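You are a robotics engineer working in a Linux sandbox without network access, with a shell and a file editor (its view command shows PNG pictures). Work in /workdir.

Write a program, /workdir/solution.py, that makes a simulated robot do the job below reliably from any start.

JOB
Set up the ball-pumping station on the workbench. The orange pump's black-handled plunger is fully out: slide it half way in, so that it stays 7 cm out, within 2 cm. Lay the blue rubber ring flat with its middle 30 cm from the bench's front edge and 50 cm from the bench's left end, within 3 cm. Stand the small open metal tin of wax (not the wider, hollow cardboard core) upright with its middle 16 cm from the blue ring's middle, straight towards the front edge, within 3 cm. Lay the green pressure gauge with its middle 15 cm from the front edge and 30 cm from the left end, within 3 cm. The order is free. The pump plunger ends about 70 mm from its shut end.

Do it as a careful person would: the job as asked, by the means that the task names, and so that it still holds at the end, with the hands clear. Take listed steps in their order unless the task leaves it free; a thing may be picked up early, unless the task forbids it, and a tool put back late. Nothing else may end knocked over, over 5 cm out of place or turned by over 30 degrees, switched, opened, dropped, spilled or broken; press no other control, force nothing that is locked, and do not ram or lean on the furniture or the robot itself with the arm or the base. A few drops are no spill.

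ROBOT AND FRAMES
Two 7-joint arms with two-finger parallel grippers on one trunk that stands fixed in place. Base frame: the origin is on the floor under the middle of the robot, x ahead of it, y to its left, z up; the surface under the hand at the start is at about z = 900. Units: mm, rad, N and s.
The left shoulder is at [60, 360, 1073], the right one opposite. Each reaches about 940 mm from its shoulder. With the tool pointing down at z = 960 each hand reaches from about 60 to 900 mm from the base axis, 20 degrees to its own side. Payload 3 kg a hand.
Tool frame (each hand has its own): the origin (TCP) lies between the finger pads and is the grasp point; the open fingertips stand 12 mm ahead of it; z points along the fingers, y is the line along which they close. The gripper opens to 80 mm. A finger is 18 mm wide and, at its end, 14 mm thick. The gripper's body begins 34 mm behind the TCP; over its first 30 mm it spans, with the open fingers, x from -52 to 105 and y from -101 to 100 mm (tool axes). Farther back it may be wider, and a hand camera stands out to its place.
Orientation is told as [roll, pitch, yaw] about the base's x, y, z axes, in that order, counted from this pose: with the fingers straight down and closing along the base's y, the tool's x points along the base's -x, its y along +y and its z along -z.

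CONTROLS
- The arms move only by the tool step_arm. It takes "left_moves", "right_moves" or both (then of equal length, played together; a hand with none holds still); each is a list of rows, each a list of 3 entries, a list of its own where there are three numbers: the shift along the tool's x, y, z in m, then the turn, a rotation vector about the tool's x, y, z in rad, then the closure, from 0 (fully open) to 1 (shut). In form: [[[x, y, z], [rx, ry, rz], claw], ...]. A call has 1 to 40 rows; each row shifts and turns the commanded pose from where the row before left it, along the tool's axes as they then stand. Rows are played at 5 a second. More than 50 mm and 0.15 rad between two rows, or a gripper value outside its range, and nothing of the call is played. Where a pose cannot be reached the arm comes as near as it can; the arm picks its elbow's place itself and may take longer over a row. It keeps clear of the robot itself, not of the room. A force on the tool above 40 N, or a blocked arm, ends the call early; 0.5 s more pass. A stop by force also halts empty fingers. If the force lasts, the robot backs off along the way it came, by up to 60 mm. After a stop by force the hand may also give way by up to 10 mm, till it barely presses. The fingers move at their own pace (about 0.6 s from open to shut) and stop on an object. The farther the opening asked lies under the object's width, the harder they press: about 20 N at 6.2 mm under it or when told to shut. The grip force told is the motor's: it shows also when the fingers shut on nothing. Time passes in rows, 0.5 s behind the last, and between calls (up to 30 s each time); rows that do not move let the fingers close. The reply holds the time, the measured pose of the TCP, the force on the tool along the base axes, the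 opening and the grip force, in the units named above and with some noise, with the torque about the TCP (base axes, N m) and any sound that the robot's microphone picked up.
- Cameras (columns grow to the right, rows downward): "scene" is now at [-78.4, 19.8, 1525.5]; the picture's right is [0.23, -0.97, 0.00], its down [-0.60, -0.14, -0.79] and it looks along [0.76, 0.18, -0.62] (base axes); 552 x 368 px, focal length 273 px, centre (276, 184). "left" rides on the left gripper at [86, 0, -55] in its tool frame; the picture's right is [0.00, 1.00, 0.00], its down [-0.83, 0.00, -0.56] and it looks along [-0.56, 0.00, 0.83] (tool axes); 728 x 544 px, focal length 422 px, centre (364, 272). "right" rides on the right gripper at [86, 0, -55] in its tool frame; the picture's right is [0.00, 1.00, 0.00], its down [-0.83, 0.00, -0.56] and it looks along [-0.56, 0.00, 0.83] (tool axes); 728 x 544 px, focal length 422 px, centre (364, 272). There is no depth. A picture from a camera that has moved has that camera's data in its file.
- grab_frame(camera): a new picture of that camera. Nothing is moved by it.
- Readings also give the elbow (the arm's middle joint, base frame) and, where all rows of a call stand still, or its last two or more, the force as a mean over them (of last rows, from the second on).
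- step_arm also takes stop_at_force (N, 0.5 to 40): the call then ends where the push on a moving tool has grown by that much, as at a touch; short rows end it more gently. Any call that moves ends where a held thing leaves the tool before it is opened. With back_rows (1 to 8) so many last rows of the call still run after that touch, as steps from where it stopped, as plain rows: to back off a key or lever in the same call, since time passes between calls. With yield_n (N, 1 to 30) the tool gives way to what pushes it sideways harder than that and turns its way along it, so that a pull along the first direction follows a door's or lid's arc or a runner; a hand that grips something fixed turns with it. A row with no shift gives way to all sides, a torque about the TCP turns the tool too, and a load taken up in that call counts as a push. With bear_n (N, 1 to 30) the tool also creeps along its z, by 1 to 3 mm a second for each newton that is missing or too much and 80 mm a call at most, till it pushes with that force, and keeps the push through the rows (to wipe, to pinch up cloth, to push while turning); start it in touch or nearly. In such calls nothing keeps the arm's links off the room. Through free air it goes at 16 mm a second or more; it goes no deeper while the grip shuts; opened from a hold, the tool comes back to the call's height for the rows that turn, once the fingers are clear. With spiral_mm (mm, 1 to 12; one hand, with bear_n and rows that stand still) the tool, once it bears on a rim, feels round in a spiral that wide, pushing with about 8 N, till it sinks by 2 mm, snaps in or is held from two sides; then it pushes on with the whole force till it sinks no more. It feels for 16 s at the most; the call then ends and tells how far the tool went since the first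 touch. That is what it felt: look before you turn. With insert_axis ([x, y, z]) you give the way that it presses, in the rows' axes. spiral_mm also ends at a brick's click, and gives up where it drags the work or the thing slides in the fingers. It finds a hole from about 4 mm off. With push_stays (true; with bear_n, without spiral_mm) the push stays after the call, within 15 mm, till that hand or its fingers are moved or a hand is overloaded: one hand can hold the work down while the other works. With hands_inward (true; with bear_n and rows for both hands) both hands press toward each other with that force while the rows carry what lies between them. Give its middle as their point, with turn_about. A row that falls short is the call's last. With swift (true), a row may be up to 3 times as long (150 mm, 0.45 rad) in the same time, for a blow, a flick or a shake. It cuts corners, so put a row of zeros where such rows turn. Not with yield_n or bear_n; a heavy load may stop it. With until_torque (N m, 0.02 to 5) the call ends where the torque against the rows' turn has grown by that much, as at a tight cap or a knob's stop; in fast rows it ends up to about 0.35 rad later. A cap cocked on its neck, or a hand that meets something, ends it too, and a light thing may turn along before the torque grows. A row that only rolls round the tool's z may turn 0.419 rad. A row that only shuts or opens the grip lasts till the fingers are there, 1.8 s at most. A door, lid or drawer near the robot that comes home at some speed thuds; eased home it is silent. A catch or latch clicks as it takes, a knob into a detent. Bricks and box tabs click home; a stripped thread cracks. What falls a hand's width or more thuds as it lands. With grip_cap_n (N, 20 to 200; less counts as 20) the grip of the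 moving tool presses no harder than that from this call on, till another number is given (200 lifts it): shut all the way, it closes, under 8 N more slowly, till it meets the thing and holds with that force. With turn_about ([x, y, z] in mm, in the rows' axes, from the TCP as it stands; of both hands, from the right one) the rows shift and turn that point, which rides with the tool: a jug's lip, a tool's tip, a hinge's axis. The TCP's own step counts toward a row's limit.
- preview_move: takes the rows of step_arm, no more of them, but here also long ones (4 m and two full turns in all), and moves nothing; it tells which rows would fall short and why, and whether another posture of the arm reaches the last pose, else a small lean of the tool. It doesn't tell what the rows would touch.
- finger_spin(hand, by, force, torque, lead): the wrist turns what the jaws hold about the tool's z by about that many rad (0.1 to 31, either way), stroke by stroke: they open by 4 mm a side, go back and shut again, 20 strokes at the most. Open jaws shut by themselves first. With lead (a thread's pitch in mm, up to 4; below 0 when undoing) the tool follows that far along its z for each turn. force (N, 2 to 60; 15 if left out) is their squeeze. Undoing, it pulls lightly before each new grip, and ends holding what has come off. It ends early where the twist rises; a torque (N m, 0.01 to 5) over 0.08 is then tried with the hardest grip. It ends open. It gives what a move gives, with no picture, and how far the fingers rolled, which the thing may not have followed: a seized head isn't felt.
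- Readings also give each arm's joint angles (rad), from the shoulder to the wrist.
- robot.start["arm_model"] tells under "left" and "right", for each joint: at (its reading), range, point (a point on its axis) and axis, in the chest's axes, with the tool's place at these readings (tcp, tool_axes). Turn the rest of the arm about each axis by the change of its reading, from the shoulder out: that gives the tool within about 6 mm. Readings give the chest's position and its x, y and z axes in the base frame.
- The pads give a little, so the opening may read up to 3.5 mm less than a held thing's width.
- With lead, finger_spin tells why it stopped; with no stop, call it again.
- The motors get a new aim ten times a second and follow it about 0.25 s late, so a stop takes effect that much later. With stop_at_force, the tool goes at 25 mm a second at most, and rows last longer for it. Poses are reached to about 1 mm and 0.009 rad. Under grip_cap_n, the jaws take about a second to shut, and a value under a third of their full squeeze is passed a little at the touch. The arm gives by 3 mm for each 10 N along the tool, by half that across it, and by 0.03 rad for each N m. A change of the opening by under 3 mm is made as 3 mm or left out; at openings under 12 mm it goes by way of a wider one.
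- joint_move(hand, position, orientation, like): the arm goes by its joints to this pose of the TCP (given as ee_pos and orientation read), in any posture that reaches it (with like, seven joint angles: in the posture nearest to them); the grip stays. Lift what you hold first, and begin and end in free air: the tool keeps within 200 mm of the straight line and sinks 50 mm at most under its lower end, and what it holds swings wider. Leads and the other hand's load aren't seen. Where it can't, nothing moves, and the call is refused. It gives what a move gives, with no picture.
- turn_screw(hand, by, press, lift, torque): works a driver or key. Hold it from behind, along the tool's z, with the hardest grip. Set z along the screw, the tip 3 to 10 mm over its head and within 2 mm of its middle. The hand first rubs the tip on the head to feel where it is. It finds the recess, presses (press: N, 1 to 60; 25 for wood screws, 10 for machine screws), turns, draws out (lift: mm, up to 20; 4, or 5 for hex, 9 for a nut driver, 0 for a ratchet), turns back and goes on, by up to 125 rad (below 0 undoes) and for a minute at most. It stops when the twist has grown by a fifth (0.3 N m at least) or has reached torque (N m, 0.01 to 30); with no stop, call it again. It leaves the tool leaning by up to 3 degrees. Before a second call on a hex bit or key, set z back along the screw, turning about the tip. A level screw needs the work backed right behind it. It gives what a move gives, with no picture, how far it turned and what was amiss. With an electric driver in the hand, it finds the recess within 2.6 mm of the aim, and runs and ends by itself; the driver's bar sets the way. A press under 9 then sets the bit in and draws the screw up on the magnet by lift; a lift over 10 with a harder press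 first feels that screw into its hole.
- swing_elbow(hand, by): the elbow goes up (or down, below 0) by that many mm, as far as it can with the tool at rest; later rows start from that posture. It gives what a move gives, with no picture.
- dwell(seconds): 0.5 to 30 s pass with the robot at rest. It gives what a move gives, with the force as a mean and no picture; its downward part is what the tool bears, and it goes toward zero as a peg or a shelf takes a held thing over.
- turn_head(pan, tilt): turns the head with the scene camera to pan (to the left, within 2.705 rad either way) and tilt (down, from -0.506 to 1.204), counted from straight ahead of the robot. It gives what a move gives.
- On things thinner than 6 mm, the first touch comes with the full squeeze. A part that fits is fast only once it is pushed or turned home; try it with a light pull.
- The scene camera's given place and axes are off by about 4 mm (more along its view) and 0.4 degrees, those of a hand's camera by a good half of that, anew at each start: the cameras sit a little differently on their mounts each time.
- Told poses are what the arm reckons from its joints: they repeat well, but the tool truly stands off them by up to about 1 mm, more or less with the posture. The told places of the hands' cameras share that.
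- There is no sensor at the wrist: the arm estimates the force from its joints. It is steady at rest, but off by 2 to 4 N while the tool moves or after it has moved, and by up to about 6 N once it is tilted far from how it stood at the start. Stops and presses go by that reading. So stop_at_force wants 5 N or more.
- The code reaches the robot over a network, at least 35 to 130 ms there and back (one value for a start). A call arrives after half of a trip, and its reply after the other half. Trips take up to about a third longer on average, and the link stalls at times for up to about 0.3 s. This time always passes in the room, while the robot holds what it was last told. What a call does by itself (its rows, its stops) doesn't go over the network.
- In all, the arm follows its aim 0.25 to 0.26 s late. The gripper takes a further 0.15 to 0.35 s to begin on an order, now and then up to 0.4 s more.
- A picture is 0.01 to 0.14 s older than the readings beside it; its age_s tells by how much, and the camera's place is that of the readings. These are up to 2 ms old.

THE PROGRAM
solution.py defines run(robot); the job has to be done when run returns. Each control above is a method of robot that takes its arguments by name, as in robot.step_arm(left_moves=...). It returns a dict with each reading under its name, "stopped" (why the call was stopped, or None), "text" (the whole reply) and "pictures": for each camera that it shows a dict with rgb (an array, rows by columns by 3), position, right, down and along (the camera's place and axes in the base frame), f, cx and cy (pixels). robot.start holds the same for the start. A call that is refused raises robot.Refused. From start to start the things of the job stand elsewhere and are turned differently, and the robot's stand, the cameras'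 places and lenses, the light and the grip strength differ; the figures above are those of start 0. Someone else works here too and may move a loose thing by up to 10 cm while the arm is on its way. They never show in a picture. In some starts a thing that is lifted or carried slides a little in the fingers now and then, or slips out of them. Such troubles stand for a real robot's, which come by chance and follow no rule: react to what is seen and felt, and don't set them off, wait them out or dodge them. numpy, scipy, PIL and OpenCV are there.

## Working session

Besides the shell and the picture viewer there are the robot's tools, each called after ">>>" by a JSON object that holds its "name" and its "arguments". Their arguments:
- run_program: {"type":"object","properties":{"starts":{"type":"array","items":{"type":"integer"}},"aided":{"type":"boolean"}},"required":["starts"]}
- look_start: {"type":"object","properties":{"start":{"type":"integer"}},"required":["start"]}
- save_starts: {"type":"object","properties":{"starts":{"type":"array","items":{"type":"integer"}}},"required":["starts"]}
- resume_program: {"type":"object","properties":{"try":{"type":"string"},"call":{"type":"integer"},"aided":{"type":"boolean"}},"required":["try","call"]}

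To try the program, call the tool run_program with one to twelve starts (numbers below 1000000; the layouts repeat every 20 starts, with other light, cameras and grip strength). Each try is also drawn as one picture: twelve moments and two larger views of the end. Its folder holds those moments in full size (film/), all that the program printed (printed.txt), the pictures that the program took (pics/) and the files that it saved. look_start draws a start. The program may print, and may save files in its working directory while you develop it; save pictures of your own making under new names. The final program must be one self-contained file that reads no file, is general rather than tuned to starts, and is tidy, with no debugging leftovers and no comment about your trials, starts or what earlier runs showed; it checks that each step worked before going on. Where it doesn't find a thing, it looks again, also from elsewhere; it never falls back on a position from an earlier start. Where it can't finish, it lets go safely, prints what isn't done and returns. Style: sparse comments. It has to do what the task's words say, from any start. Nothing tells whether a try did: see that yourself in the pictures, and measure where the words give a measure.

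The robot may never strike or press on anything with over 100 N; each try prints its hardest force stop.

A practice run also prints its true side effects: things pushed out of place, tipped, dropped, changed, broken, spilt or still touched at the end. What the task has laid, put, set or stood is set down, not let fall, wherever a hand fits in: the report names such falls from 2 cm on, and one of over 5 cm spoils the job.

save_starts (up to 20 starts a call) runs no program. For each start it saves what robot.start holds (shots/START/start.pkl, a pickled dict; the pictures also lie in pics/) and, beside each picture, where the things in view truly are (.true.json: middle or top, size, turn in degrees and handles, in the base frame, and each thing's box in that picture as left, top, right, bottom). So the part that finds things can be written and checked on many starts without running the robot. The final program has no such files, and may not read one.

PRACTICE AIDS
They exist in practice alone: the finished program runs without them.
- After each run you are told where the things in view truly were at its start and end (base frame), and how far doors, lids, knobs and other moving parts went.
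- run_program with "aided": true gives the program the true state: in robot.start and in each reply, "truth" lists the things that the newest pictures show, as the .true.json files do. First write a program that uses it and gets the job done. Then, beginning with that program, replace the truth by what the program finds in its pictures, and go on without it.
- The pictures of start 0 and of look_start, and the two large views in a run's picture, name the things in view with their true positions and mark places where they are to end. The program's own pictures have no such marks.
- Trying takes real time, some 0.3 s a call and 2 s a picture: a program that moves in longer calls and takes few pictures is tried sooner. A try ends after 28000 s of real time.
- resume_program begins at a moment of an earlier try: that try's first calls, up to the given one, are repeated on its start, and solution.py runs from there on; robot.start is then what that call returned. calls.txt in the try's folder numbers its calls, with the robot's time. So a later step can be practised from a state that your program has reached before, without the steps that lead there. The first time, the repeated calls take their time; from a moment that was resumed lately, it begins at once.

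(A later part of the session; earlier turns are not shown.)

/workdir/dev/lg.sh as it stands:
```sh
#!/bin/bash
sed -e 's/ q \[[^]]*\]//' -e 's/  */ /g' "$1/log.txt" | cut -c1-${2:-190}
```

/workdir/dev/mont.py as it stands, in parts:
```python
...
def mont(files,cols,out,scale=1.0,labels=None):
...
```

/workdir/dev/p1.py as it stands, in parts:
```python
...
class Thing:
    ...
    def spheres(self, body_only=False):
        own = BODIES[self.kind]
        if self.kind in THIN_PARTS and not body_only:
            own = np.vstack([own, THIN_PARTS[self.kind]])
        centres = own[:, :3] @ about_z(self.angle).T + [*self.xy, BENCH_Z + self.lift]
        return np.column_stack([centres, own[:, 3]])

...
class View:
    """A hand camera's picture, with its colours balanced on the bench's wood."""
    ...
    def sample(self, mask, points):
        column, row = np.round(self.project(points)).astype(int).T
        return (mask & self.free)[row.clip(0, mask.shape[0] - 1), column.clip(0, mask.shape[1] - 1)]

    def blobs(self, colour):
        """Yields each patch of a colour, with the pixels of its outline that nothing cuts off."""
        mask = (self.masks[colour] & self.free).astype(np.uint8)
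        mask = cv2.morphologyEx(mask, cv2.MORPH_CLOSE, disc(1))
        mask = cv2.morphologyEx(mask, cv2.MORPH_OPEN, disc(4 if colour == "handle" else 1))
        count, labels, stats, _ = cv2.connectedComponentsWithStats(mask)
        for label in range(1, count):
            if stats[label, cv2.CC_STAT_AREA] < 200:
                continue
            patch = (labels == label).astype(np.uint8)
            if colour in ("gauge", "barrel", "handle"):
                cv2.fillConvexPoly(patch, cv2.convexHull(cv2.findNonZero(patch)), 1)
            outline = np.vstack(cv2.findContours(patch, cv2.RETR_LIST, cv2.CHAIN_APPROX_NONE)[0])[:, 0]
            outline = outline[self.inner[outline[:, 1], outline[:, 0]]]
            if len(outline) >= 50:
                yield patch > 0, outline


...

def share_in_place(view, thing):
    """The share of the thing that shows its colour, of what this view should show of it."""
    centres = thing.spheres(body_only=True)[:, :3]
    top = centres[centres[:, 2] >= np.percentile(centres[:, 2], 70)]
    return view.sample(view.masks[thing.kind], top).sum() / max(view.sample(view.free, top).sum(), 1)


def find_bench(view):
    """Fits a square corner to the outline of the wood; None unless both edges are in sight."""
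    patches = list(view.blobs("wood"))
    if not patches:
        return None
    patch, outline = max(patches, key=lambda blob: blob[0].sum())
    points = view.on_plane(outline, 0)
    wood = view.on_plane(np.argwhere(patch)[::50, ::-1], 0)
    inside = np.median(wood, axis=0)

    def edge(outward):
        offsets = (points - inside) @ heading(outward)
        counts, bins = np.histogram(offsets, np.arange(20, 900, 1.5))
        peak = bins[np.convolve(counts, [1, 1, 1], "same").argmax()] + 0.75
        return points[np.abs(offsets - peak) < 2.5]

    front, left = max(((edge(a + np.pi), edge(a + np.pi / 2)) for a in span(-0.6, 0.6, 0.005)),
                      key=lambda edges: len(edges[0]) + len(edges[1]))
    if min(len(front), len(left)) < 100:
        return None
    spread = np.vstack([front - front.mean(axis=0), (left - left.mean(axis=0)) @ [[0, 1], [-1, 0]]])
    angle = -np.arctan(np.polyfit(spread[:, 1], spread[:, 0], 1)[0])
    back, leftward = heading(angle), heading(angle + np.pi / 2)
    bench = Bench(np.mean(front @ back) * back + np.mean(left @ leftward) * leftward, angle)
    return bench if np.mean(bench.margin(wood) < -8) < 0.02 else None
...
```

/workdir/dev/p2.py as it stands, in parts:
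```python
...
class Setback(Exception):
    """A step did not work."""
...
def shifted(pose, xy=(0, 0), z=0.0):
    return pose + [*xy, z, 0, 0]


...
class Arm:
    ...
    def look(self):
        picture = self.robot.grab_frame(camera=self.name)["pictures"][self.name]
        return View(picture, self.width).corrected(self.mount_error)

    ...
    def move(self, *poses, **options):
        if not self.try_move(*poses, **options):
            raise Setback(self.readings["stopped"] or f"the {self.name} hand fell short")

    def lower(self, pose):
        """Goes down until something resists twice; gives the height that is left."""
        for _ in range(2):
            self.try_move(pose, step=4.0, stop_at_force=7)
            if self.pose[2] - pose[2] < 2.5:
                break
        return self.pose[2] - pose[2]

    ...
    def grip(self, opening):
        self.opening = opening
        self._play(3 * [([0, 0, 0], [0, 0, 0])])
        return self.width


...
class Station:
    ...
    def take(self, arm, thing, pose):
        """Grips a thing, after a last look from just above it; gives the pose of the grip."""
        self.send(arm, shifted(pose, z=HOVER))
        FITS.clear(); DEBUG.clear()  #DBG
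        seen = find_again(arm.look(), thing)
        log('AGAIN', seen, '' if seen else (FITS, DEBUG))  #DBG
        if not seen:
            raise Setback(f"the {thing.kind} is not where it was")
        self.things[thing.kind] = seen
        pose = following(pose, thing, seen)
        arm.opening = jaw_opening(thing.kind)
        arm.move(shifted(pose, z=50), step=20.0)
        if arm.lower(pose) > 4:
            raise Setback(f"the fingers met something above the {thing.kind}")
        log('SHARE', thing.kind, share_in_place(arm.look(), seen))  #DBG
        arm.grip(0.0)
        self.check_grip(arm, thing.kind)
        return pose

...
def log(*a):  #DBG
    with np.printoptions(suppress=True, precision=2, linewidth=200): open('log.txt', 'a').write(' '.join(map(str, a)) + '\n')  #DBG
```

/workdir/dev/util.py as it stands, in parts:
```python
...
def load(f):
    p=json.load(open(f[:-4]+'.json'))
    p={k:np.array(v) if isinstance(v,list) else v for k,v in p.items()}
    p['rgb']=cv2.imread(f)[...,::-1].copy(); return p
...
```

```bash
cd /workdir && dev/lg.sh runs/010_start47 | grep -A19 -m1 'PLAN tin' | cut -c1-150; grep -n grab runs/010_start47/calls.txt | awk '{printf "%s ", $0} END {print ""}' | cut -c1-300; ls runs/010_start47/pics/*.png | xargs -n1 basename | tr '\n' ' '; ls runs/010_start47/film
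```

```text
PLAN tin right [ 869.8 -127.9 926.72 3.42 -0.45] [638.79 99.91 926.72 3.42 -0.45] [674.3 26.01 964.72 3.42 -0.45] 673.0 576.0
r 39 rows -> [ 868.7 -126.6 1046.2 3.43 -0.45] w 79.9 0.1 F [-0.8, -1.2, -2.6] t 247.6 
AGAIN Thing(kind='tin', xy=array([ 868.11, -130.76]), angle=0.0, lift=0.0) 
r 6 rows -> [ 868.4 -130.5 976.5 3.42 -0.45] w 79.9 0.0 F [0.1, -1.9, -2.8] t 249.8 
r 15 rows -> [ 867.7 -131.5 928.2 3.42 -0.45] w 79.9 0.0 F [-0.1, -0.8, -1.6] t 253.3 
SHARE tin 0.6666666666666666
r 5 rows -> [ 867.7 -131.5 927.3 3.42 -0.45] w 62.6 35.3 F [0.0, -0.8, -1.7] t 255.3 
r 5 rows -> [ 868.4 -130.5 964.8 3.42 -0.45] w 62.6 35.8 F [-0.9, -0.3, -3.1] t 256.9 
r 16 rows -> [675. 27.6 963.3 3.42 -0.45] w 62.6 36.3 F [-0.5, -1.5, -3.5] t 260.6 
r 7 rows -> [639.3 99.7 964.2 3.41 -0.45] w 62.6 36.2 F [-0.4, -1.1, -4.5] t 262.6 
r 12 rows -> [639.1 100.5 958.4 3.41 -0.45] w 7.1 0.1 F [-0.2, -0.3, -0.5] t 264.0 stopped in row 4 (right hand): the force on the tool changed by as 
r 10 rows -> [638.8 100.5 958.4 3.42 -0.45] w 0.0 24.3 F [0.1, -0.2, -2.0] t 265.1 stopped in row 3 (right hand): the force on the tool changed by as 
r 5 rows -> [638.9 100.4 958.4 3.42 -0.46] w 0.0 25.0 F [-0.2, -0.4, -2.6] t 266.7 
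r 5 rows -> [638.9 100.4 958.5 3.42 -0.46] w 22.0 0.0 F [-0.2, -0.4, -2.5] t 268.6 
r 5 rows -> [ 639.4 100. 1029.7 3.42 -0.46] w 22.0 0.0 F [0.3, -0.4, -2.1] t 270.2 
r 5 rows -> [ 639.4 100. 1029.6 3.42 -0.46] w 79.9 0.1 F [0.3, -0.4, -2.2] t 272.5 
r 37 rows -> [ 438. -489.4 1181.9 -0. -0.01] w 79.9 0.0 F [-2.1, 0.0, -1.2] t 280.5 
l 15 rows -> [ 646.2 155.2 1190.4 -0.33 -0.03] w 79.9 0.1 F [0.0, -2.0, 1.1] t 284.0 
SEE left ring [799. 99.5] 0.00 | gauge [651.4 299.9] 1.55 | tin [635.3 124.8] 0.00 | [(0.62, 635.0, 125.0, 1649.0, 0.38, 0.006)]
l 5 rows -> [ 569.8 151.7 1189.5 -0.39 -0.2 ] w 79.9 0.2 F [2.1, -1.6, -0.4] t 286.2 
3:3 5.8 s grab_frame 5:5 8.5 s grab_frame 7:7 11.4 s grab_frame 10:10 19.7 s grab_frame 12:12 22.4 s grab_frame 14:14 25.2 s grab_frame 16:16 31.0 s grab_frame 19:19 36.8 s grab_frame 21:21 40.0 s grab_frame 23:23 42.1 s grab_frame 26:26 51.6 s grab_frame 29:29 57.0 s grab_frame 39:39 79.5 s grab_fr
000_left.png 000_right.png 000_scene.png 004_right.png 006_right.png 009_right.png 013_left.png 016_left.png 018_left.png 021_left.png 025_right.png 027_right.png 030_right.png 034_left.png 038_left.png 051_left.png 055_right.png 058_right.png 062_right.png 076_left.png 079_left.png 082_left.png 095_left.png 099_right.png 101_right.png 105_right.png 110_left.png 127_right.png 130_left.png 134_right.png 136_right.png 140_right.png 155_left.png 157_left.png 159_left.png 162_left.png 172_left.png 174_left.png 176_left.png 179_left.png 182_right.png 185_left.png 187_left.png 00_0s.png
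01_16s.png
02_42s.png
03_62s.png
04_83s.png
05_103s.png
06_135s.png
07_162s.png
08_197s.png
09_238s.png
10_299s.png
11_336s.png
```

```bash
cd /workdir && cat > dev/ov.py <<'E'
import sys; sys.path.insert(0,'/workdir')
import numpy as np, cv2
from dev.util import load
from dev.mont import mont
import dev.p1 as S
ims=[]
for a in sys.argv[2:]:
    f,k,w=a.split(':')
    v=S.View(load(f),float(w)); im=cv2.imread(f)
    cs=cv2.findContours(np.uint8(v.masks[k]&v.free),cv2.RETR_LIST,cv2.CHAIN_APPROX_NONE)[0]
    cv2.drawContours(im,cs,-1,(255,0,255),1); ims.append(im)
mont(ims,2,'dev/a.png',float(sys.argv[1]))
E
P=runs/010_start47/pics; python dev/ov.py 1 $P/127_right.png:handle:80 $P/062_right.png:gauge:64 $P/140_right.png:tin:80 $P/110_left.png:handle:80
```

```text
(no output)
```

View /workdir/dev/a.png

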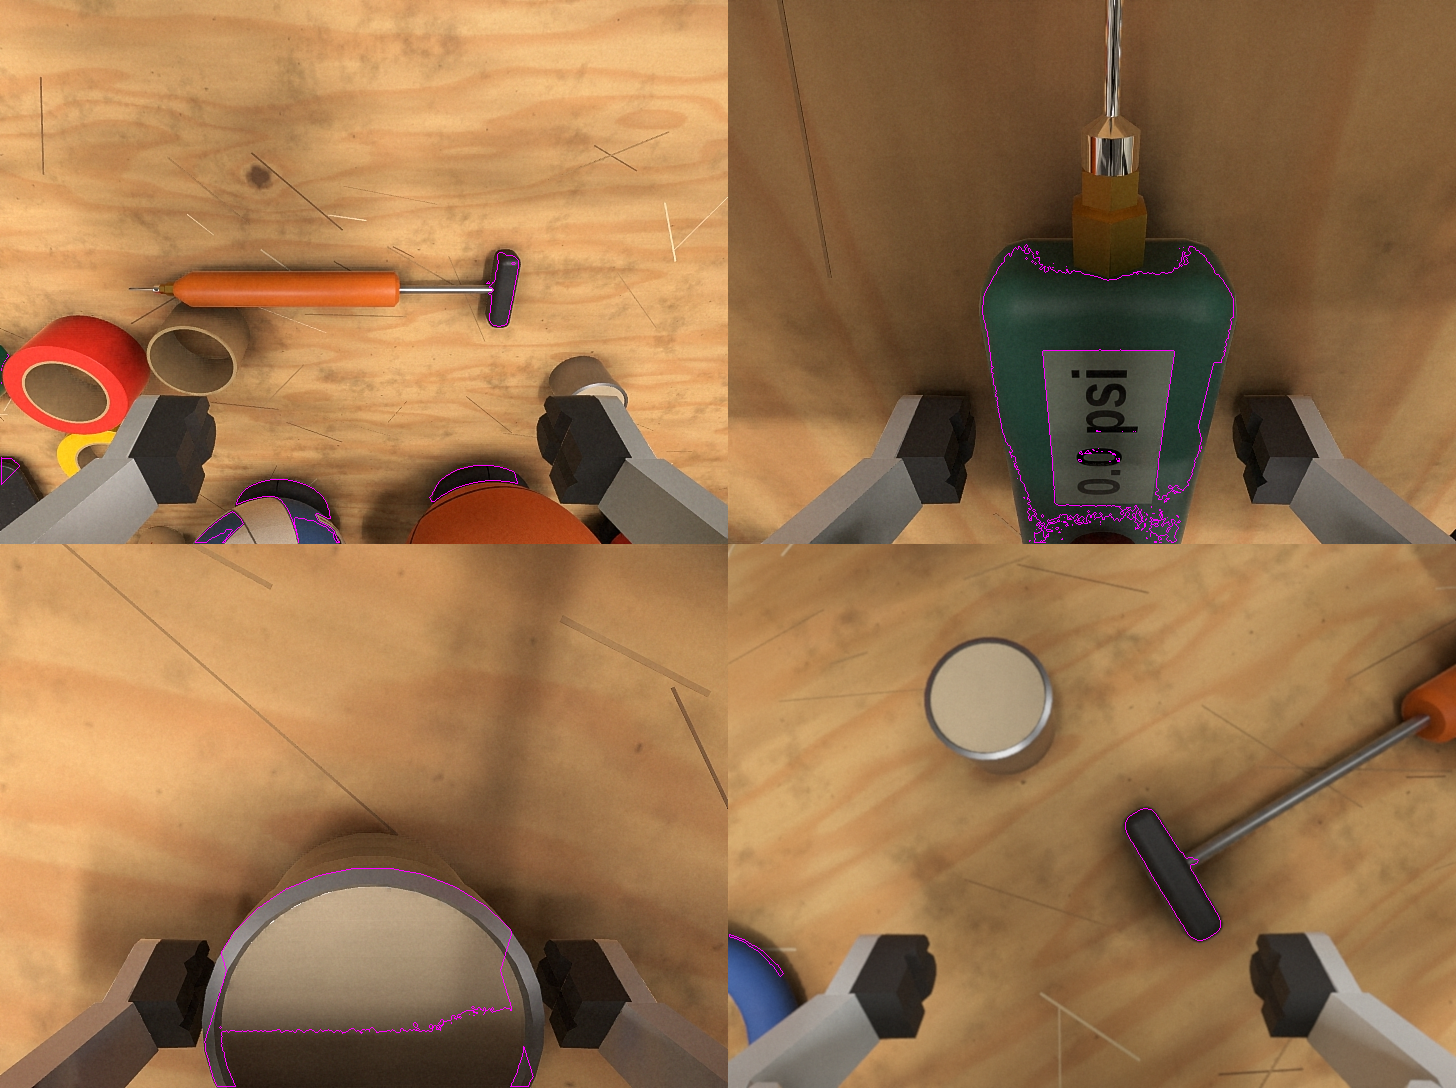

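```bash
cd /workdir && python - <<'E'
from dev.ed import Ed
with Ed('dev/p1.py') as e:
    e.rep('if colour in ("gauge", "barrel", "handle"):','if colour not in ("ring", "wood"):')
    e.cut('def share_in_place','def find_bench','''def share_in_place(view, thing):
    """Of what this view should show of a thing, the share that a patch of its colour covers."""
    centres = thing.spheres(body_only=True)[:, :3]
    covered = max((view.sample(patch, centres).sum() for patch, _ in view.blobs(thing.kind)), default=0)
    return covered / max(view.sample(view.free, centres).sum(), 1)


''')
with Ed('dev/p2.py') as e:
    e.cut('''        arm.move(shifted(pose, z=50), step=20.0)
''','''        arm.grip(0.0)
        self.check_grip''','''        for height in (36, 0):
            if arm.lower(shifted(pose, z=height)) > 4:
                raise Setback(f"the fingers met something above the {thing.kind}")
            share = share_in_place(arm.look(), seen)
            log('SHARE', thing.kind, share)  #DBG
            if share < 0.5:
                raise Setback(f"the {thing.kind} is no longer under the hand")
''')
E
cat dev/p1.py dev/p2.py > solution.py
```

```text
(no output)
```

>>> {"name": "run_program", "arguments": {"starts": [42,53,54,55,56,57,58,59,60]}}

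```text
start 42: the program ran to its end; ended at 326 s after 140 calls; force stops 0; side effects: none; picture: runs/011_start42/film.png
truly, at the start (base frame, mm): pump plunger middle [750.0, -181.0, 916.0], slid to 140.0 (shut 0.0, open 140.0); ball ring middle [626.0, -142.0, 911.0], turned -180.0 degrees; free end of the workbench top [875.0, 285.0, 900.0], turned -180.0 degrees; open wax tin middle [870.0, -130.0, 921.0], turned -180.0 degrees; pressure gauge middle [678.0, -340.0, 911.0], turned -180.0 degrees; bleed button middle [678.0, -293.0, 925.0], slid to -0.0 (shut 0.0, open 3.0); ball pump middle [750.0, -455.0, 916.0], turned -180.0 degrees; empty tape core middle [810.0, -520.0, 925.0], turned -180.0 degrees
truly, at the end (base frame, mm): pump plunger middle [749.0, -252.0, 916.0], slid to 69.9 (shut 0.0, open 140.0); ball ring middle [799.0, 97.0, 911.0], turned 178.0 degrees; free end of the workbench top [875.0, 285.0, 900.0], turned -180.0 degrees; open wax tin middle [641.0, 98.0, 921.0], turned -180.0 degrees; pressure gauge middle [650.0, 293.0, 911.0], turned 180.0 degrees; bleed button middle [650.0, 340.0, 925.0], slid to -0.0 (shut 0.0, open 3.0); ball pump middle [749.0, -455.0, 916.0], turned 180.0 degrees
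truly, parts that move: pump plunger slides from 0 (shut) to 140 (open) mm: 140 at the start, 69.9 to 140 on the way, 69.9 at the end; bleed button slides from 0 (shut) to 3 (open) mm: -0 at the start, -0 to -0 on the way, -0 at the end
The station is set up.

start 53: the program ran to its end; ended at 345 s after 148 calls; force stops 0; side effects: none; picture: runs/011_start53/film.png
truly, at the start (base frame, mm): pump plunger middle [750.0, -131.0, 916.0], slid to 140.0 (shut 0.0, open 140.0); ball ring middle [630.0, -80.0, 911.0], turned -180.0 degrees; free end of the workbench top [875.0, 335.0, 900.0], turned -180.0 degrees; open wax tin middle [870.0, -80.0, 921.0], turned -180.0 degrees; pressure gauge middle [613.0, -348.0, 911.0], turned -180.0 degrees; bleed button middle [613.0, -301.0, 925.0], slid to -0.0 (shut 0.0, open 3.0); ball pump middle [750.0, -405.0, 916.0], turned -180.0 degrees; empty tape core middle [810.0, -470.0, 925.0], turned -180.0 degrees
truly, at the end (base frame, mm): pump plunger middle [751.0, -200.0, 916.0], slid to 70.9 (shut 0.0, open 140.0); ball ring middle [798.0, 152.0, 911.0], turned -180.0 degrees; free end of the workbench top [875.0, 335.0, 900.0], turned -180.0 degrees; open wax tin middle [639.0, 152.0, 921.0], turned -180.0 degrees; pressure gauge middle [651.0, 346.0, 911.0], turned -177.0 degrees; bleed button middle [649.0, 393.0, 925.0], slid to -0.0 (shut 0.0, open 3.0); ball pump middle [751.0, -405.0, 916.0], turned 180.0 degrees
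truly, parts that move: pump plunger slides from 0 (shut) to 140 (open) mm: 140 at the start, 70.9 to 140 on the way, 70.9 at the end; bleed button slides from 0 (shut) to 3 (open) mm: -0 at the start, -0 to -0 on the way, -0 at the end
gauge: the gauge is no longer under the hand; looking again
The station is set up.

start 54: the program ran to its end; ended at 396 s after 174 calls; force stops 0; side effects: none; picture: runs/011_start54/film.png
truly, at the start (base frame, mm): pump plunger middle [750.0, -131.0, 916.0], slid to 140.0 (shut 0.0, open 140.0); ball ring middle [626.0, -94.0, 911.0], turned -180.0 degrees; free end of the workbench top [875.0, 335.0, 900.0], turned -180.0 degrees; open wax tin middle [870.0, -80.0, 921.0], turned -180.0 degrees; pressure gauge middle [683.0, -450.0, 911.0], turned -180.0 degrees; bleed button middle [683.0, -403.0, 925.0], slid to -0.0 (shut 0.0, open 3.0); ball pump middle [750.0, -405.0, 916.0], turned -180.0 degrees
truly, at the end (base frame, mm): pump plunger middle [751.0, -201.0, 916.0], slid to 70.2 (shut 0.0, open 140.0); ball ring middle [800.0, 151.0, 911.0], turned -172.0 degrees; free end of the workbench top [875.0, 335.0, 900.0], turned -180.0 degrees; open wax tin middle [641.0, 151.0, 921.0], turned 179.0 degrees; pressure gauge middle [683.0, -450.0, 911.0], turned -180.0 degrees; bleed button middle [683.0, -403.0, 925.0], slid to -0.0 (shut 0.0, open 3.0); ball pump middle [750.0, -405.0, 916.0], turned 180.0 degrees; empty tape core middle [810.0, -470.0, 925.0], turned -180.0 degrees
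truly, parts that move: pump plunger slides from 0 (shut) to 140 (open) mm: 140 at the start, 70.2 to 140 on the way, 70.2 at the end; bleed button slides from 0 (shut) to 3 (open) mm: -0 at the start, -0 to -0 on the way, -0 at the end
ring: stopped in row 5 (left hand): the held thing left the tool; the commanded pose is now the measured one; looking again
gauge: no way was found to move the gauge
tin: stopped in row 6 (right hand): the held thing left the tool; the commanded pose is now the measured one; looking again
gauge: no way was found to move the gauge
gauge: no way was found to move the gauge
Not done: gauge

start 55: the program ran to its end; ended at 350 s after 150 calls; force stops 0; side effects: none; picture: runs/011_start55/film.png
truly, at the start (base frame, mm): pump plunger middle [750.0, -132.0, 916.0], slid to 140.0 (shut 0.0, open 140.0); ball ring middle [652.0, -80.0, 911.0], turned 180.0 degrees; free end of the workbench top [875.0, 335.0, 900.0], turned 180.0 degrees; open wax tin middle [870.0, -80.0, 921.0], turned 180.0 degrees; pressure gauge middle [521.0, -244.0, 911.0], turned 180.0 degrees; bleed button middle [521.0, -196.0, 925.0], slid to -0.0 (shut 0.0, open 3.0); ball pump middle [750.0, -405.0, 916.0], turned 180.0 degrees
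truly, at the end (base frame, mm): pump plunger middle [750.0, -204.0, 916.0], slid to 67.4 (shut 0.0, open 140.0); ball ring middle [799.0, 150.0, 911.0], turned -179.0 degrees; free end of the workbench top [875.0, 335.0, 900.0], turned 180.0 degrees; open wax tin middle [639.0, 150.0, 921.0], turned 180.0 degrees; pressure gauge middle [651.0, 344.0, 911.0], turned -175.0 degrees; bleed button middle [647.0, 391.0, 925.0], slid to -0.0 (shut 0.0, open 3.0); ball pump middle [748.0, -405.0, 916.0], turned 179.0 degrees; empty tape core middle [810.0, -470.0, 925.0], turned 180.0 degrees
truly, parts that move: pump plunger slides from 0 (shut) to 140 (open) mm: 140 at the start, 67.4 to 140 on the way, 67.4 at the end; bleed button slides from 0 (shut) to 3 (open) mm: -0 at the start, -0 to -0 on the way, -0 at the end
gauge: the gauge is no longer under the hand; looking again
The station is set up.

start 56: the program ran to its end; ended at 324 s after 140 calls; force stops 0; side effects: none; picture: runs/011_start56/film.png
truly, at the start (base frame, mm): pump plunger middle [751.0, -182.0, 916.0], slid to 140.0 (shut 0.0, open 140.0); ball ring middle [653.0, -145.0, 911.0], turned -180.0 degrees; free end of the workbench top [875.0, 285.0, 900.0], turned 180.0 degrees; open wax tin middle [870.0, -130.0, 921.0], turned 180.0 degrees; pressure gauge middle [637.0, -463.0, 911.0], turned 180.0 degrees; bleed button middle [637.0, -415.0, 925.0], slid to -0.0 (shut 0.0, open 3.0); ball pump middle [750.0, -455.0, 916.0], turned 180.0 degrees; empty tape core middle [810.0, -520.0, 925.0], turned 180.0 degrees
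truly, at the end (base frame, mm): pump plunger middle [750.0, -251.0, 916.0], slid to 71.0 (shut 0.0, open 140.0); ball ring middle [800.0, 103.0, 911.0], turned -175.0 degrees; free end of the workbench top [875.0, 285.0, 900.0], turned 180.0 degrees; open wax tin middle [640.0, 103.0, 921.0], turned -180.0 degrees; pressure gauge middle [650.0, 293.0, 911.0], turned -180.0 degrees; bleed button middle [650.0, 340.0, 925.0], slid to -0.0 (shut 0.0, open 3.0); ball pump middle [750.0, -455.0, 916.0], turned -180.0 degrees
truly, parts that move: pump plunger slides from 0 (shut) to 140 (open) mm: 140 at the start, 71 to 140 on the way, 71 at the end; bleed button slides from 0 (shut) to 3 (open) mm: -0 at the start, -0 to -0 on the way, -0 at the end
The station is set up.

start 57: the program ran to its end; ended at 355 s after 157 calls; force stops 0; side effects: none; picture: runs/011_start57/film.png
truly, at the start (base frame, mm): pump plunger middle [750.0, -182.0, 916.0], slid to 140.0 (shut 0.0, open 140.0); ball ring middle [638.0, -142.0, 911.0], turned 180.0 degrees; free end of the workbench top [875.0, 285.0, 900.0], turned 180.0 degrees; open wax tin middle [870.0, -130.0, 921.0], turned 180.0 degrees; pressure gauge middle [603.0, -420.0, 911.0], turned 180.0 degrees; bleed button middle [603.0, -372.0, 925.0], slid to -0.0 (shut 0.0, open 3.0); ball pump middle [750.0, -455.0, 916.0], turned 180.0 degrees; empty tape core middle [810.0, -520.0, 925.0], turned 180.0 degrees
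truly, at the end (base frame, mm): pump plunger middle [749.0, -251.0, 916.0], slid to 71.3 (shut 0.0, open 140.0); ball ring middle [797.0, 99.0, 911.0], turned 179.0 degrees; free end of the workbench top [875.0, 285.0, 900.0], turned 180.0 degrees; open wax tin middle [636.0, 99.0, 921.0], turned 177.0 degrees; pressure gauge middle [649.0, 293.0, 911.0], turned 179.0 degrees; bleed button middle [650.0, 340.0, 925.0], slid to -0.0 (shut 0.0, open 3.0); ball pump middle [750.0, -455.0, 916.0], turned -180.0 degrees
truly, parts that move: pump plunger slides from 0 (shut) to 140 (open) mm: 140 at the start, 71.3 to 140 on the way, 71.3 at the end; bleed button slides from 0 (shut) to 3 (open) mm: -0 at the start, -0 to -0 on the way, -0 at the end
tin: stopped in row 16 (right hand): the held thing left the tool; the commanded pose is now the measured one; looking again
The station is set up.

start 58: the program ran to its end; ended at 391 s after 166 calls; force stops 0; side effects: none; picture: runs/011_start58/film.png
truly, at the start (base frame, mm): pump plunger middle [750.0, -181.0, 916.0], slid to 140.0 (shut 0.0, open 140.0); ball ring middle [621.0, -111.0, 911.0], turned -180.0 degrees; free end of the workbench top [875.0, 285.0, 900.0], turned -180.0 degrees; open wax tin middle [870.0, -130.0, 921.0], turned -180.0 degrees; pressure gauge middle [657.0, -531.0, 911.0], turned -180.0 degrees; bleed button middle [657.0, -484.0, 925.0], slid to -0.0 (shut 0.0, open 3.0); ball pump middle [750.0, -455.0, 916.0], turned -180.0 degrees; empty tape core middle [810.0, -520.0, 925.0], turned -180.0 degrees
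truly, at the end (base frame, mm): pump plunger middle [750.0, -251.0, 916.0], slid to 71.2 (shut 0.0, open 140.0); ball ring middle [797.0, 100.0, 911.0], turned 164.0 degrees; free end of the workbench top [875.0, 285.0, 900.0], turned -180.0 degrees; open wax tin middle [637.0, 101.0, 921.0], turned -180.0 degrees; pressure gauge middle [649.0, 295.0, 911.0], turned 173.0 degrees; bleed button middle [655.0, 343.0, 925.0], slid to -0.0 (shut 0.0, open 3.0); ball pump middle [750.0, -455.0, 916.0], turned 180.0 degrees; empty tape core middle [810.0, -520.0, 925.0], turned -180.0 degrees
truly, parts that move: pump plunger slides from 0 (shut) to 140 (open) mm: 140 at the start, 71.2 to 140 on the way, 71.2 at the end; bleed button slides from 0 (shut) to 3 (open) mm: -0 at the start, -0 to -0 on the way, -0 at the end
ring: stopped in row 12 (left hand): the held thing left the tool; the commanded pose is now the measured one; looking again
gauge: the gauge is no longer under the hand; looking again
The station is set up.

start 59: the program ran to its end; ended at 437 s after 189 calls; force stops 0; side effects: none; picture: runs/011_start59/film.png
truly, at the start (base frame, mm): pump plunger middle [750.0, -132.0, 916.0], slid to 140.0 (shut 0.0, open 140.0); ball ring middle [630.0, -80.0, 911.0], turned 180.0 degrees; free end of the workbench top [875.0, 335.0, 900.0], turned 180.0 degrees; open wax tin middle [870.0, -80.0, 921.0], turned 180.0 degrees; pressure gauge middle [542.0, -489.0, 911.0], turned 180.0 degrees; bleed button middle [542.0, -441.0, 925.0], slid to -0.0 (shut 0.0, open 3.0); ball pump middle [750.0, -405.0, 916.0], turned 180.0 degrees
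truly, at the end (base frame, mm): pump plunger middle [749.0, -199.0, 916.0], slid to 72.1 (shut 0.0, open 140.0); ball ring middle [797.0, 149.0, 911.0], turned -180.0 degrees; free end of the workbench top [875.0, 335.0, 900.0], turned 180.0 degrees; open wax tin middle [636.0, 149.0, 921.0], turned 169.0 degrees; pressure gauge middle [650.0, 346.0, 911.0], turned 178.0 degrees; bleed button middle [652.0, 393.0, 925.0], slid to -0.0 (shut 0.0, open 3.0); ball pump middle [750.0, -405.0, 916.0], turned -180.0 degrees; empty tape core middle [810.0, -470.0, 925.0], turned 180.0 degrees
truly, parts that move: pump plunger slides from 0 (shut) to 140 (open) mm: 140 at the start, 72.1 to 140 on the way, 72.1 at the end; bleed button slides from 0 (shut) to 3 (open) mm: -0 at the start, -0 to -0 on the way, -0 at the end
gauge: the gauge is no longer under the hand; looking again
tin: stopped in row 7 (right hand): the held thing left the tool; the commanded pose is now the measured one; looking again
tin: stopped in row 6 (right hand): the held thing left the tool; the commanded pose is now the measured one; looking again
The station is set up.

start 60: the program ran to its end; ended at 428 s after 189 calls; force stops 0; side effects: none; picture: runs/011_start60/film.png
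truly, at the start (base frame, mm): pump plunger middle [750.0, -132.0, 916.0], slid to 140.0 (shut 0.0, open 140.0); ball ring middle [646.0, -92.0, 911.0], turned 180.0 degrees; free end of the workbench top [875.0, 335.0, 900.0], turned 180.0 degrees; open wax tin middle [870.0, -80.0, 921.0], turned 180.0 degrees; pressure gauge middle [565.0, -284.0, 911.0], turned 180.0 degrees; bleed button middle [565.0, -236.0, 925.0], slid to -0.0 (shut 0.0, open 3.0); ball pump middle [750.0, -405.0, 916.0], turned 180.0 degrees
truly, at the end (base frame, mm): pump plunger middle [748.0, -202.0, 916.0], slid to 70.0 (shut 0.0, open 140.0); ball ring middle [799.0, 150.0, 911.0], turned -173.0 degrees; free end of the workbench top [875.0, 335.0, 900.0], turned 180.0 degrees; open wax tin middle [638.0, 149.0, 921.0], turned -180.0 degrees; pressure gauge middle [650.0, 345.0, 911.0], turned -179.0 degrees; bleed button middle [649.0, 392.0, 925.0], slid to -0.0 (shut 0.0, open 3.0); ball pump middle [750.0, -405.0, 916.0], turned -179.0 degrees; empty tape core middle [810.0, -470.0, 925.0], turned 180.0 degrees
truly, parts that move: pump plunger slides from 0 (shut) to 140 (open) mm: 140 at the start, 70 to 140 on the way, 70 at the end; bleed button slides from 0 (shut) to 3 (open) mm: -0 at the start, -0 to -0 on the way, -0 at the end
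ring: stopped in row 5 (left hand): the held thing left the tool; the commanded pose is now the measured one; looking again
ring: stopped in row 10 (left hand): the held thing left the tool; the commanded pose is now the measured one; looking again
ring: stopped in row 5 (left hand): the held thing left the tool; the commanded pose is now the measured one; looking again
The station is set up.
```

```bash
cd /workdir && for d in runs/011_*; do echo ${d:9} $(grep -h SHARE $d/log.txt | awk '{printf "%s %.2f ", substr($2,1,1),$3}'); grep -h heard $d/log.txt | sed 's/.* t //' | cut -c1-150;  done; dev/lg.sh runs/011_start54 | grep -E '^(SEE)' | grep gauge | cut -c1-150 | head -5; cat dev/test_plan.py; for s in 53 55 58 59; do dev/lg.sh runs/011_start$s | grep -E "AGAIN.*gauge" | head -2 | cut -c1-100; done
```

```text
start42 r 1.00 r 0.89 g 1.00 g 0.90 g 1.00 g 1.00 b 1.00 b 1.00 t 1.00 t 1.00
start53 r 1.00 r 0.87 g 0.00 g 1.00 g 0.96 g 1.00 g 1.00 b 1.00 b 0.96 t 1.00 t 1.00
start54 r 1.00 r 0.89 r 1.00 r 0.85 b 1.00 b 1.00 t 1.00 t 0.87 t 1.00 t 0.87
start55 r 1.00 r 0.94 g 0.00 g 1.00 g 0.94 g 1.00 g 0.93 b 1.00 b 1.00 t 1.00 t 1.00
start56 r 1.00 r 0.86 g 1.00 g 0.89 g 1.00 g 1.00 b 1.00 b 1.00 t 1.00 t 0.87
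start57 r 1.00 r 0.90 g 1.00 g 0.89 g 1.00 g 1.00 b 1.00 b 1.00 t 1.00 t 0.89 t 0.79 t 0.53
start58 r 1.00 r 0.86 r 1.00 r 0.86 g 0.00 g 1.00 g 0.95 g 1.00 g 1.00 b 1.00 b 1.00 t 1.00 t 0.88
start59 r 1.00 r 0.86 g 1.00 g 0.92 g 0.00 g 1.00 g 1.00 b 1.00 b 1.00 t 1.00 t 0.94 t 1.00 t 0.94 t 0.75 t 0.56
start60 r 1.00 r 0.89 r 1.00 r 0.89 r 1.00 r 0.89 r 1.00 r 0.89 g 1.00 g 0.98 g 1.00 g 1.00 b 1.00 b 1.00 t 1.00 t 1.00
SEE right ring [626.3 -94. ] 0.00 | gauge [ 684.4 -445.7] 1.59 | barrel [ 750. -386.2] 1.56 | handle [ 752.1 -118.4] 1.56 | []
SEE right gauge [ 684.6 -443.7] 1.57 | []
SEE right gauge [ 684.3 -444.6] 1.59 | barrel [ 749.7 -385.6] 1.56 | handle [ 752.2 -118.5] 1.56 | [(0.46, 1052.0, -432.0, 1649.0, -0.4, 0.075)]
SEE right gauge [ 684.8 -445.3] 1.59 | barrel [ 750.4 -385.8] 1.56 | handle [ 753.6 -185. ] 1.56 | [(0.46, 1054.0, -433.0, 1649.0, -0.41, 0.079)]
SEE right gauge [ 684.5 -443.5] 1.56 | barrel [ 750.6 -386. ] 1.56 | handle [ 752.7 -186.3] 1.56 | []
import sys,json,time; sys.path.insert(0,'/workdir')
import numpy as np,pickle
import solution as S
from solution import *
np.set_printoptions(suppress=True,precision=2,linewidth=200,legacy='1.25')
class R: Refused=ValueError
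for i in map(int,sys.argv[1:]):
    R.start=pickle.load(open(f'shots/{i}/start.pkl','rb'))
    T={t['name']:np.array(t.get('centre',t.get('top'))[:2]) for t in json.load(open(f'shots/{i}/pics/000_scene.true.json'))['things']}
    st=Station(R); st.bench=Bench(T['free end of the workbench']+[-375,315],0)
    h=T['pump plunger']+[0,15]
    st.things={t.kind:t for t in [Thing('ring',T['ball ring']),Thing('gauge',T['pressure gauge']+[0,7.5],np.pi/2),Thing('tin',T['open wax tin']),Thing('handle',h,np.pi/2),Thing('barrel',h-[0,269],np.pi/2)]}
    print('start',i)
    for k in ['ring','gauge','pump','tin']:
        t0=time.time()
        if k=='pump':
            r=plan_push(st.arms[1],st.arms[0],st.things['barrel'],st.things['handle'],st.obstacles('barrel','handle')); print('  pump',*r,f'{time.time()-t0:.1f}s'); st.things['handle'].xy=h-[0,70]; continue
        goal=st.goal(k) if k!='tin' else st.goal('ring')-[160,0]
        while distance(st.things[k].xy,goal)>1:
            pr=(st.arms,st.things[k],goal,st.obstacles(k),st.bench)
            p=plan_carry(*pr) or plan_relay(*pr)
            if not p: print('  NO PLAN',k); break
            print('  ',k,p.arm.name,p.pick,p.place,p.route[1][:3].round(),p.arm.stretch(p.pick).round(),p.arm.stretch(p.place).round(),f'{time.time()-t0:.1f}s')
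            st.things[k]=held_at(p.thing,p.pick,p.place)
AGAIN Thing(kind='gauge', xy=array([ 613.61, -340.14]), angle=np.float64(1.56712490281914), lift=0.0
AGAIN Thing(kind='gauge', xy=array([ 692.94, -282.57]), angle=np.float64(1.6340587327438554), lift=0
AGAIN Thing(kind='gauge', xy=array([ 520.51, -238.29]), angle=np.float64(1.5685722084206342), lift=0
AGAIN Thing(kind='gauge', xy=array([ 570.4 , -284.81]), angle=np.float64(1.6399078639907503), lift=0
AGAIN Thing(kind='gauge', xy=array([ 656.82, -521.63]), angle=np.float64(1.5675062371753394), lift=0
AGAIN Thing(kind='gauge', xy=array([ 590.74, -474.56]), angle=np.float64(1.4695798678505667), lift=0
AGAIN Thing(kind='gauge', xy=array([ 542.37, -478.84]), angle=np.float64(1.5784216909436046), lift=0
AGAIN Thing(kind='gauge', xy=array([600.31, -4.92]), angle=np.float64(1.5611779226509466), lift=0.0)
```

```bash
cd /workdir && for s in 57 59; do dev/lg.sh runs/011_start$s 140 | grep -E "PLAN tin|AGAIN.*tin|left the"; done; ls runs/011_start57/pics/*.png | xargs -n1 basename | tail -16 | tr '\n' ' '; echo;  ls runs/011_start59/pics/*.png | xargs -n1 basename | tail -16 | tr '\n' ' '
```

```text
PLAN tin right [ 869.8 -129.25 926.72 3.42 -0.45] [636.75 99.56 926.72 3.42 -0.45] [673.27 25.16 964.72 3.42 -0.45] 673.0 574.0
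AGAIN Thing(kind='tin', xy=array([ 868.3, -130.2]), angle=0.0, lift=0.0) 
r 16 rows -> [673.4 24.9 964.3 3.41 -0.45] w 36.0 0.0 F [0.8, -1.0, 1.5] t 278.5 stopped in row 16 (right hand): the held thing left the too
PLAN tin left [678.57 30.63 924. -0.49 0. ] [636.85 99.43 924. -0.49 0. ] [657.71 65.03 962. -0.49 0. ] 616.0 548.0
AGAIN Thing(kind='tin', xy=array([681.18, 31.97]), angle=0.0, lift=0.0) 
PLAN tin right [870.29 -78.03 926.72 3.48 -0.45] [637.01 148.73 926.72 3.48 -0.45] [673.65 75.35 964.72 3.48 -0.45] 689.0 606.0
AGAIN Thing(kind='tin', xy=array([868.22, -80.8 ]), angle=0.0, lift=0.0) 
r 16 rows -> [779.6 -9.9 965.3 3.47 -0.45] w 0.0 18.9 F [-1.7, -0.3, -0.6] t 308.8 stopped in row 7 (right hand): the held thing left the to
PLAN tin right [815.79 -34.83 926.72 3.55 -0.45] [636.93 148.83 926.72 3.55 -0.45] [686.36 57. 964.72 3.55 -0.45] 653.0 604.0
AGAIN Thing(kind='tin', xy=array([813.55, -37.11]), angle=0.0, lift=0.0) 
r 8 rows -> [645. 136. 965.2 3.54 -0.45] w 0.0 21.2 F [-2.2, -0.2, -1.2] t 362.2 stopped in row 6 (right hand): the held thing left the tool
PLAN tin left [664. 84.22 924. -0.43 0. ] [636.63 148.76 924. -0.43 0. ] [650.32 116.49 962. -0.43 0. ] 579.0 529.0
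AGAIN Thing(kind='tin', xy=array([665.27, 86.79]), angle=0.0, lift=0.0) 
140_right.png 142_right.png 145_right.png 147_right.png 159_left.png 161_left.png 163_left.png 165_left.png 167_left.png 177_left.png 179_left.png 182_left.png 184_left.png 187_right.png 190_left.png 193_left.png 
175_right.png 177_right.png 180_right.png 182_right.png 194_left.png 196_left.png 198_left.png 200_left.png 202_left.png 212_left.png 214_left.png 216_left.png 218_left.png 222_right.png 225_left.png 227_left.png 
```

```bash
cd /workdir && P=runs/011_start57/pics; Q=runs/011_start59/pics; python dev/ov.py 0.7 $P/165_left.png:tin:80 $P/167_left.png:tin:80 $Q/200_left.png:tin:80 $Q/202_left.png:tin:80
```

```text
(no output)
```

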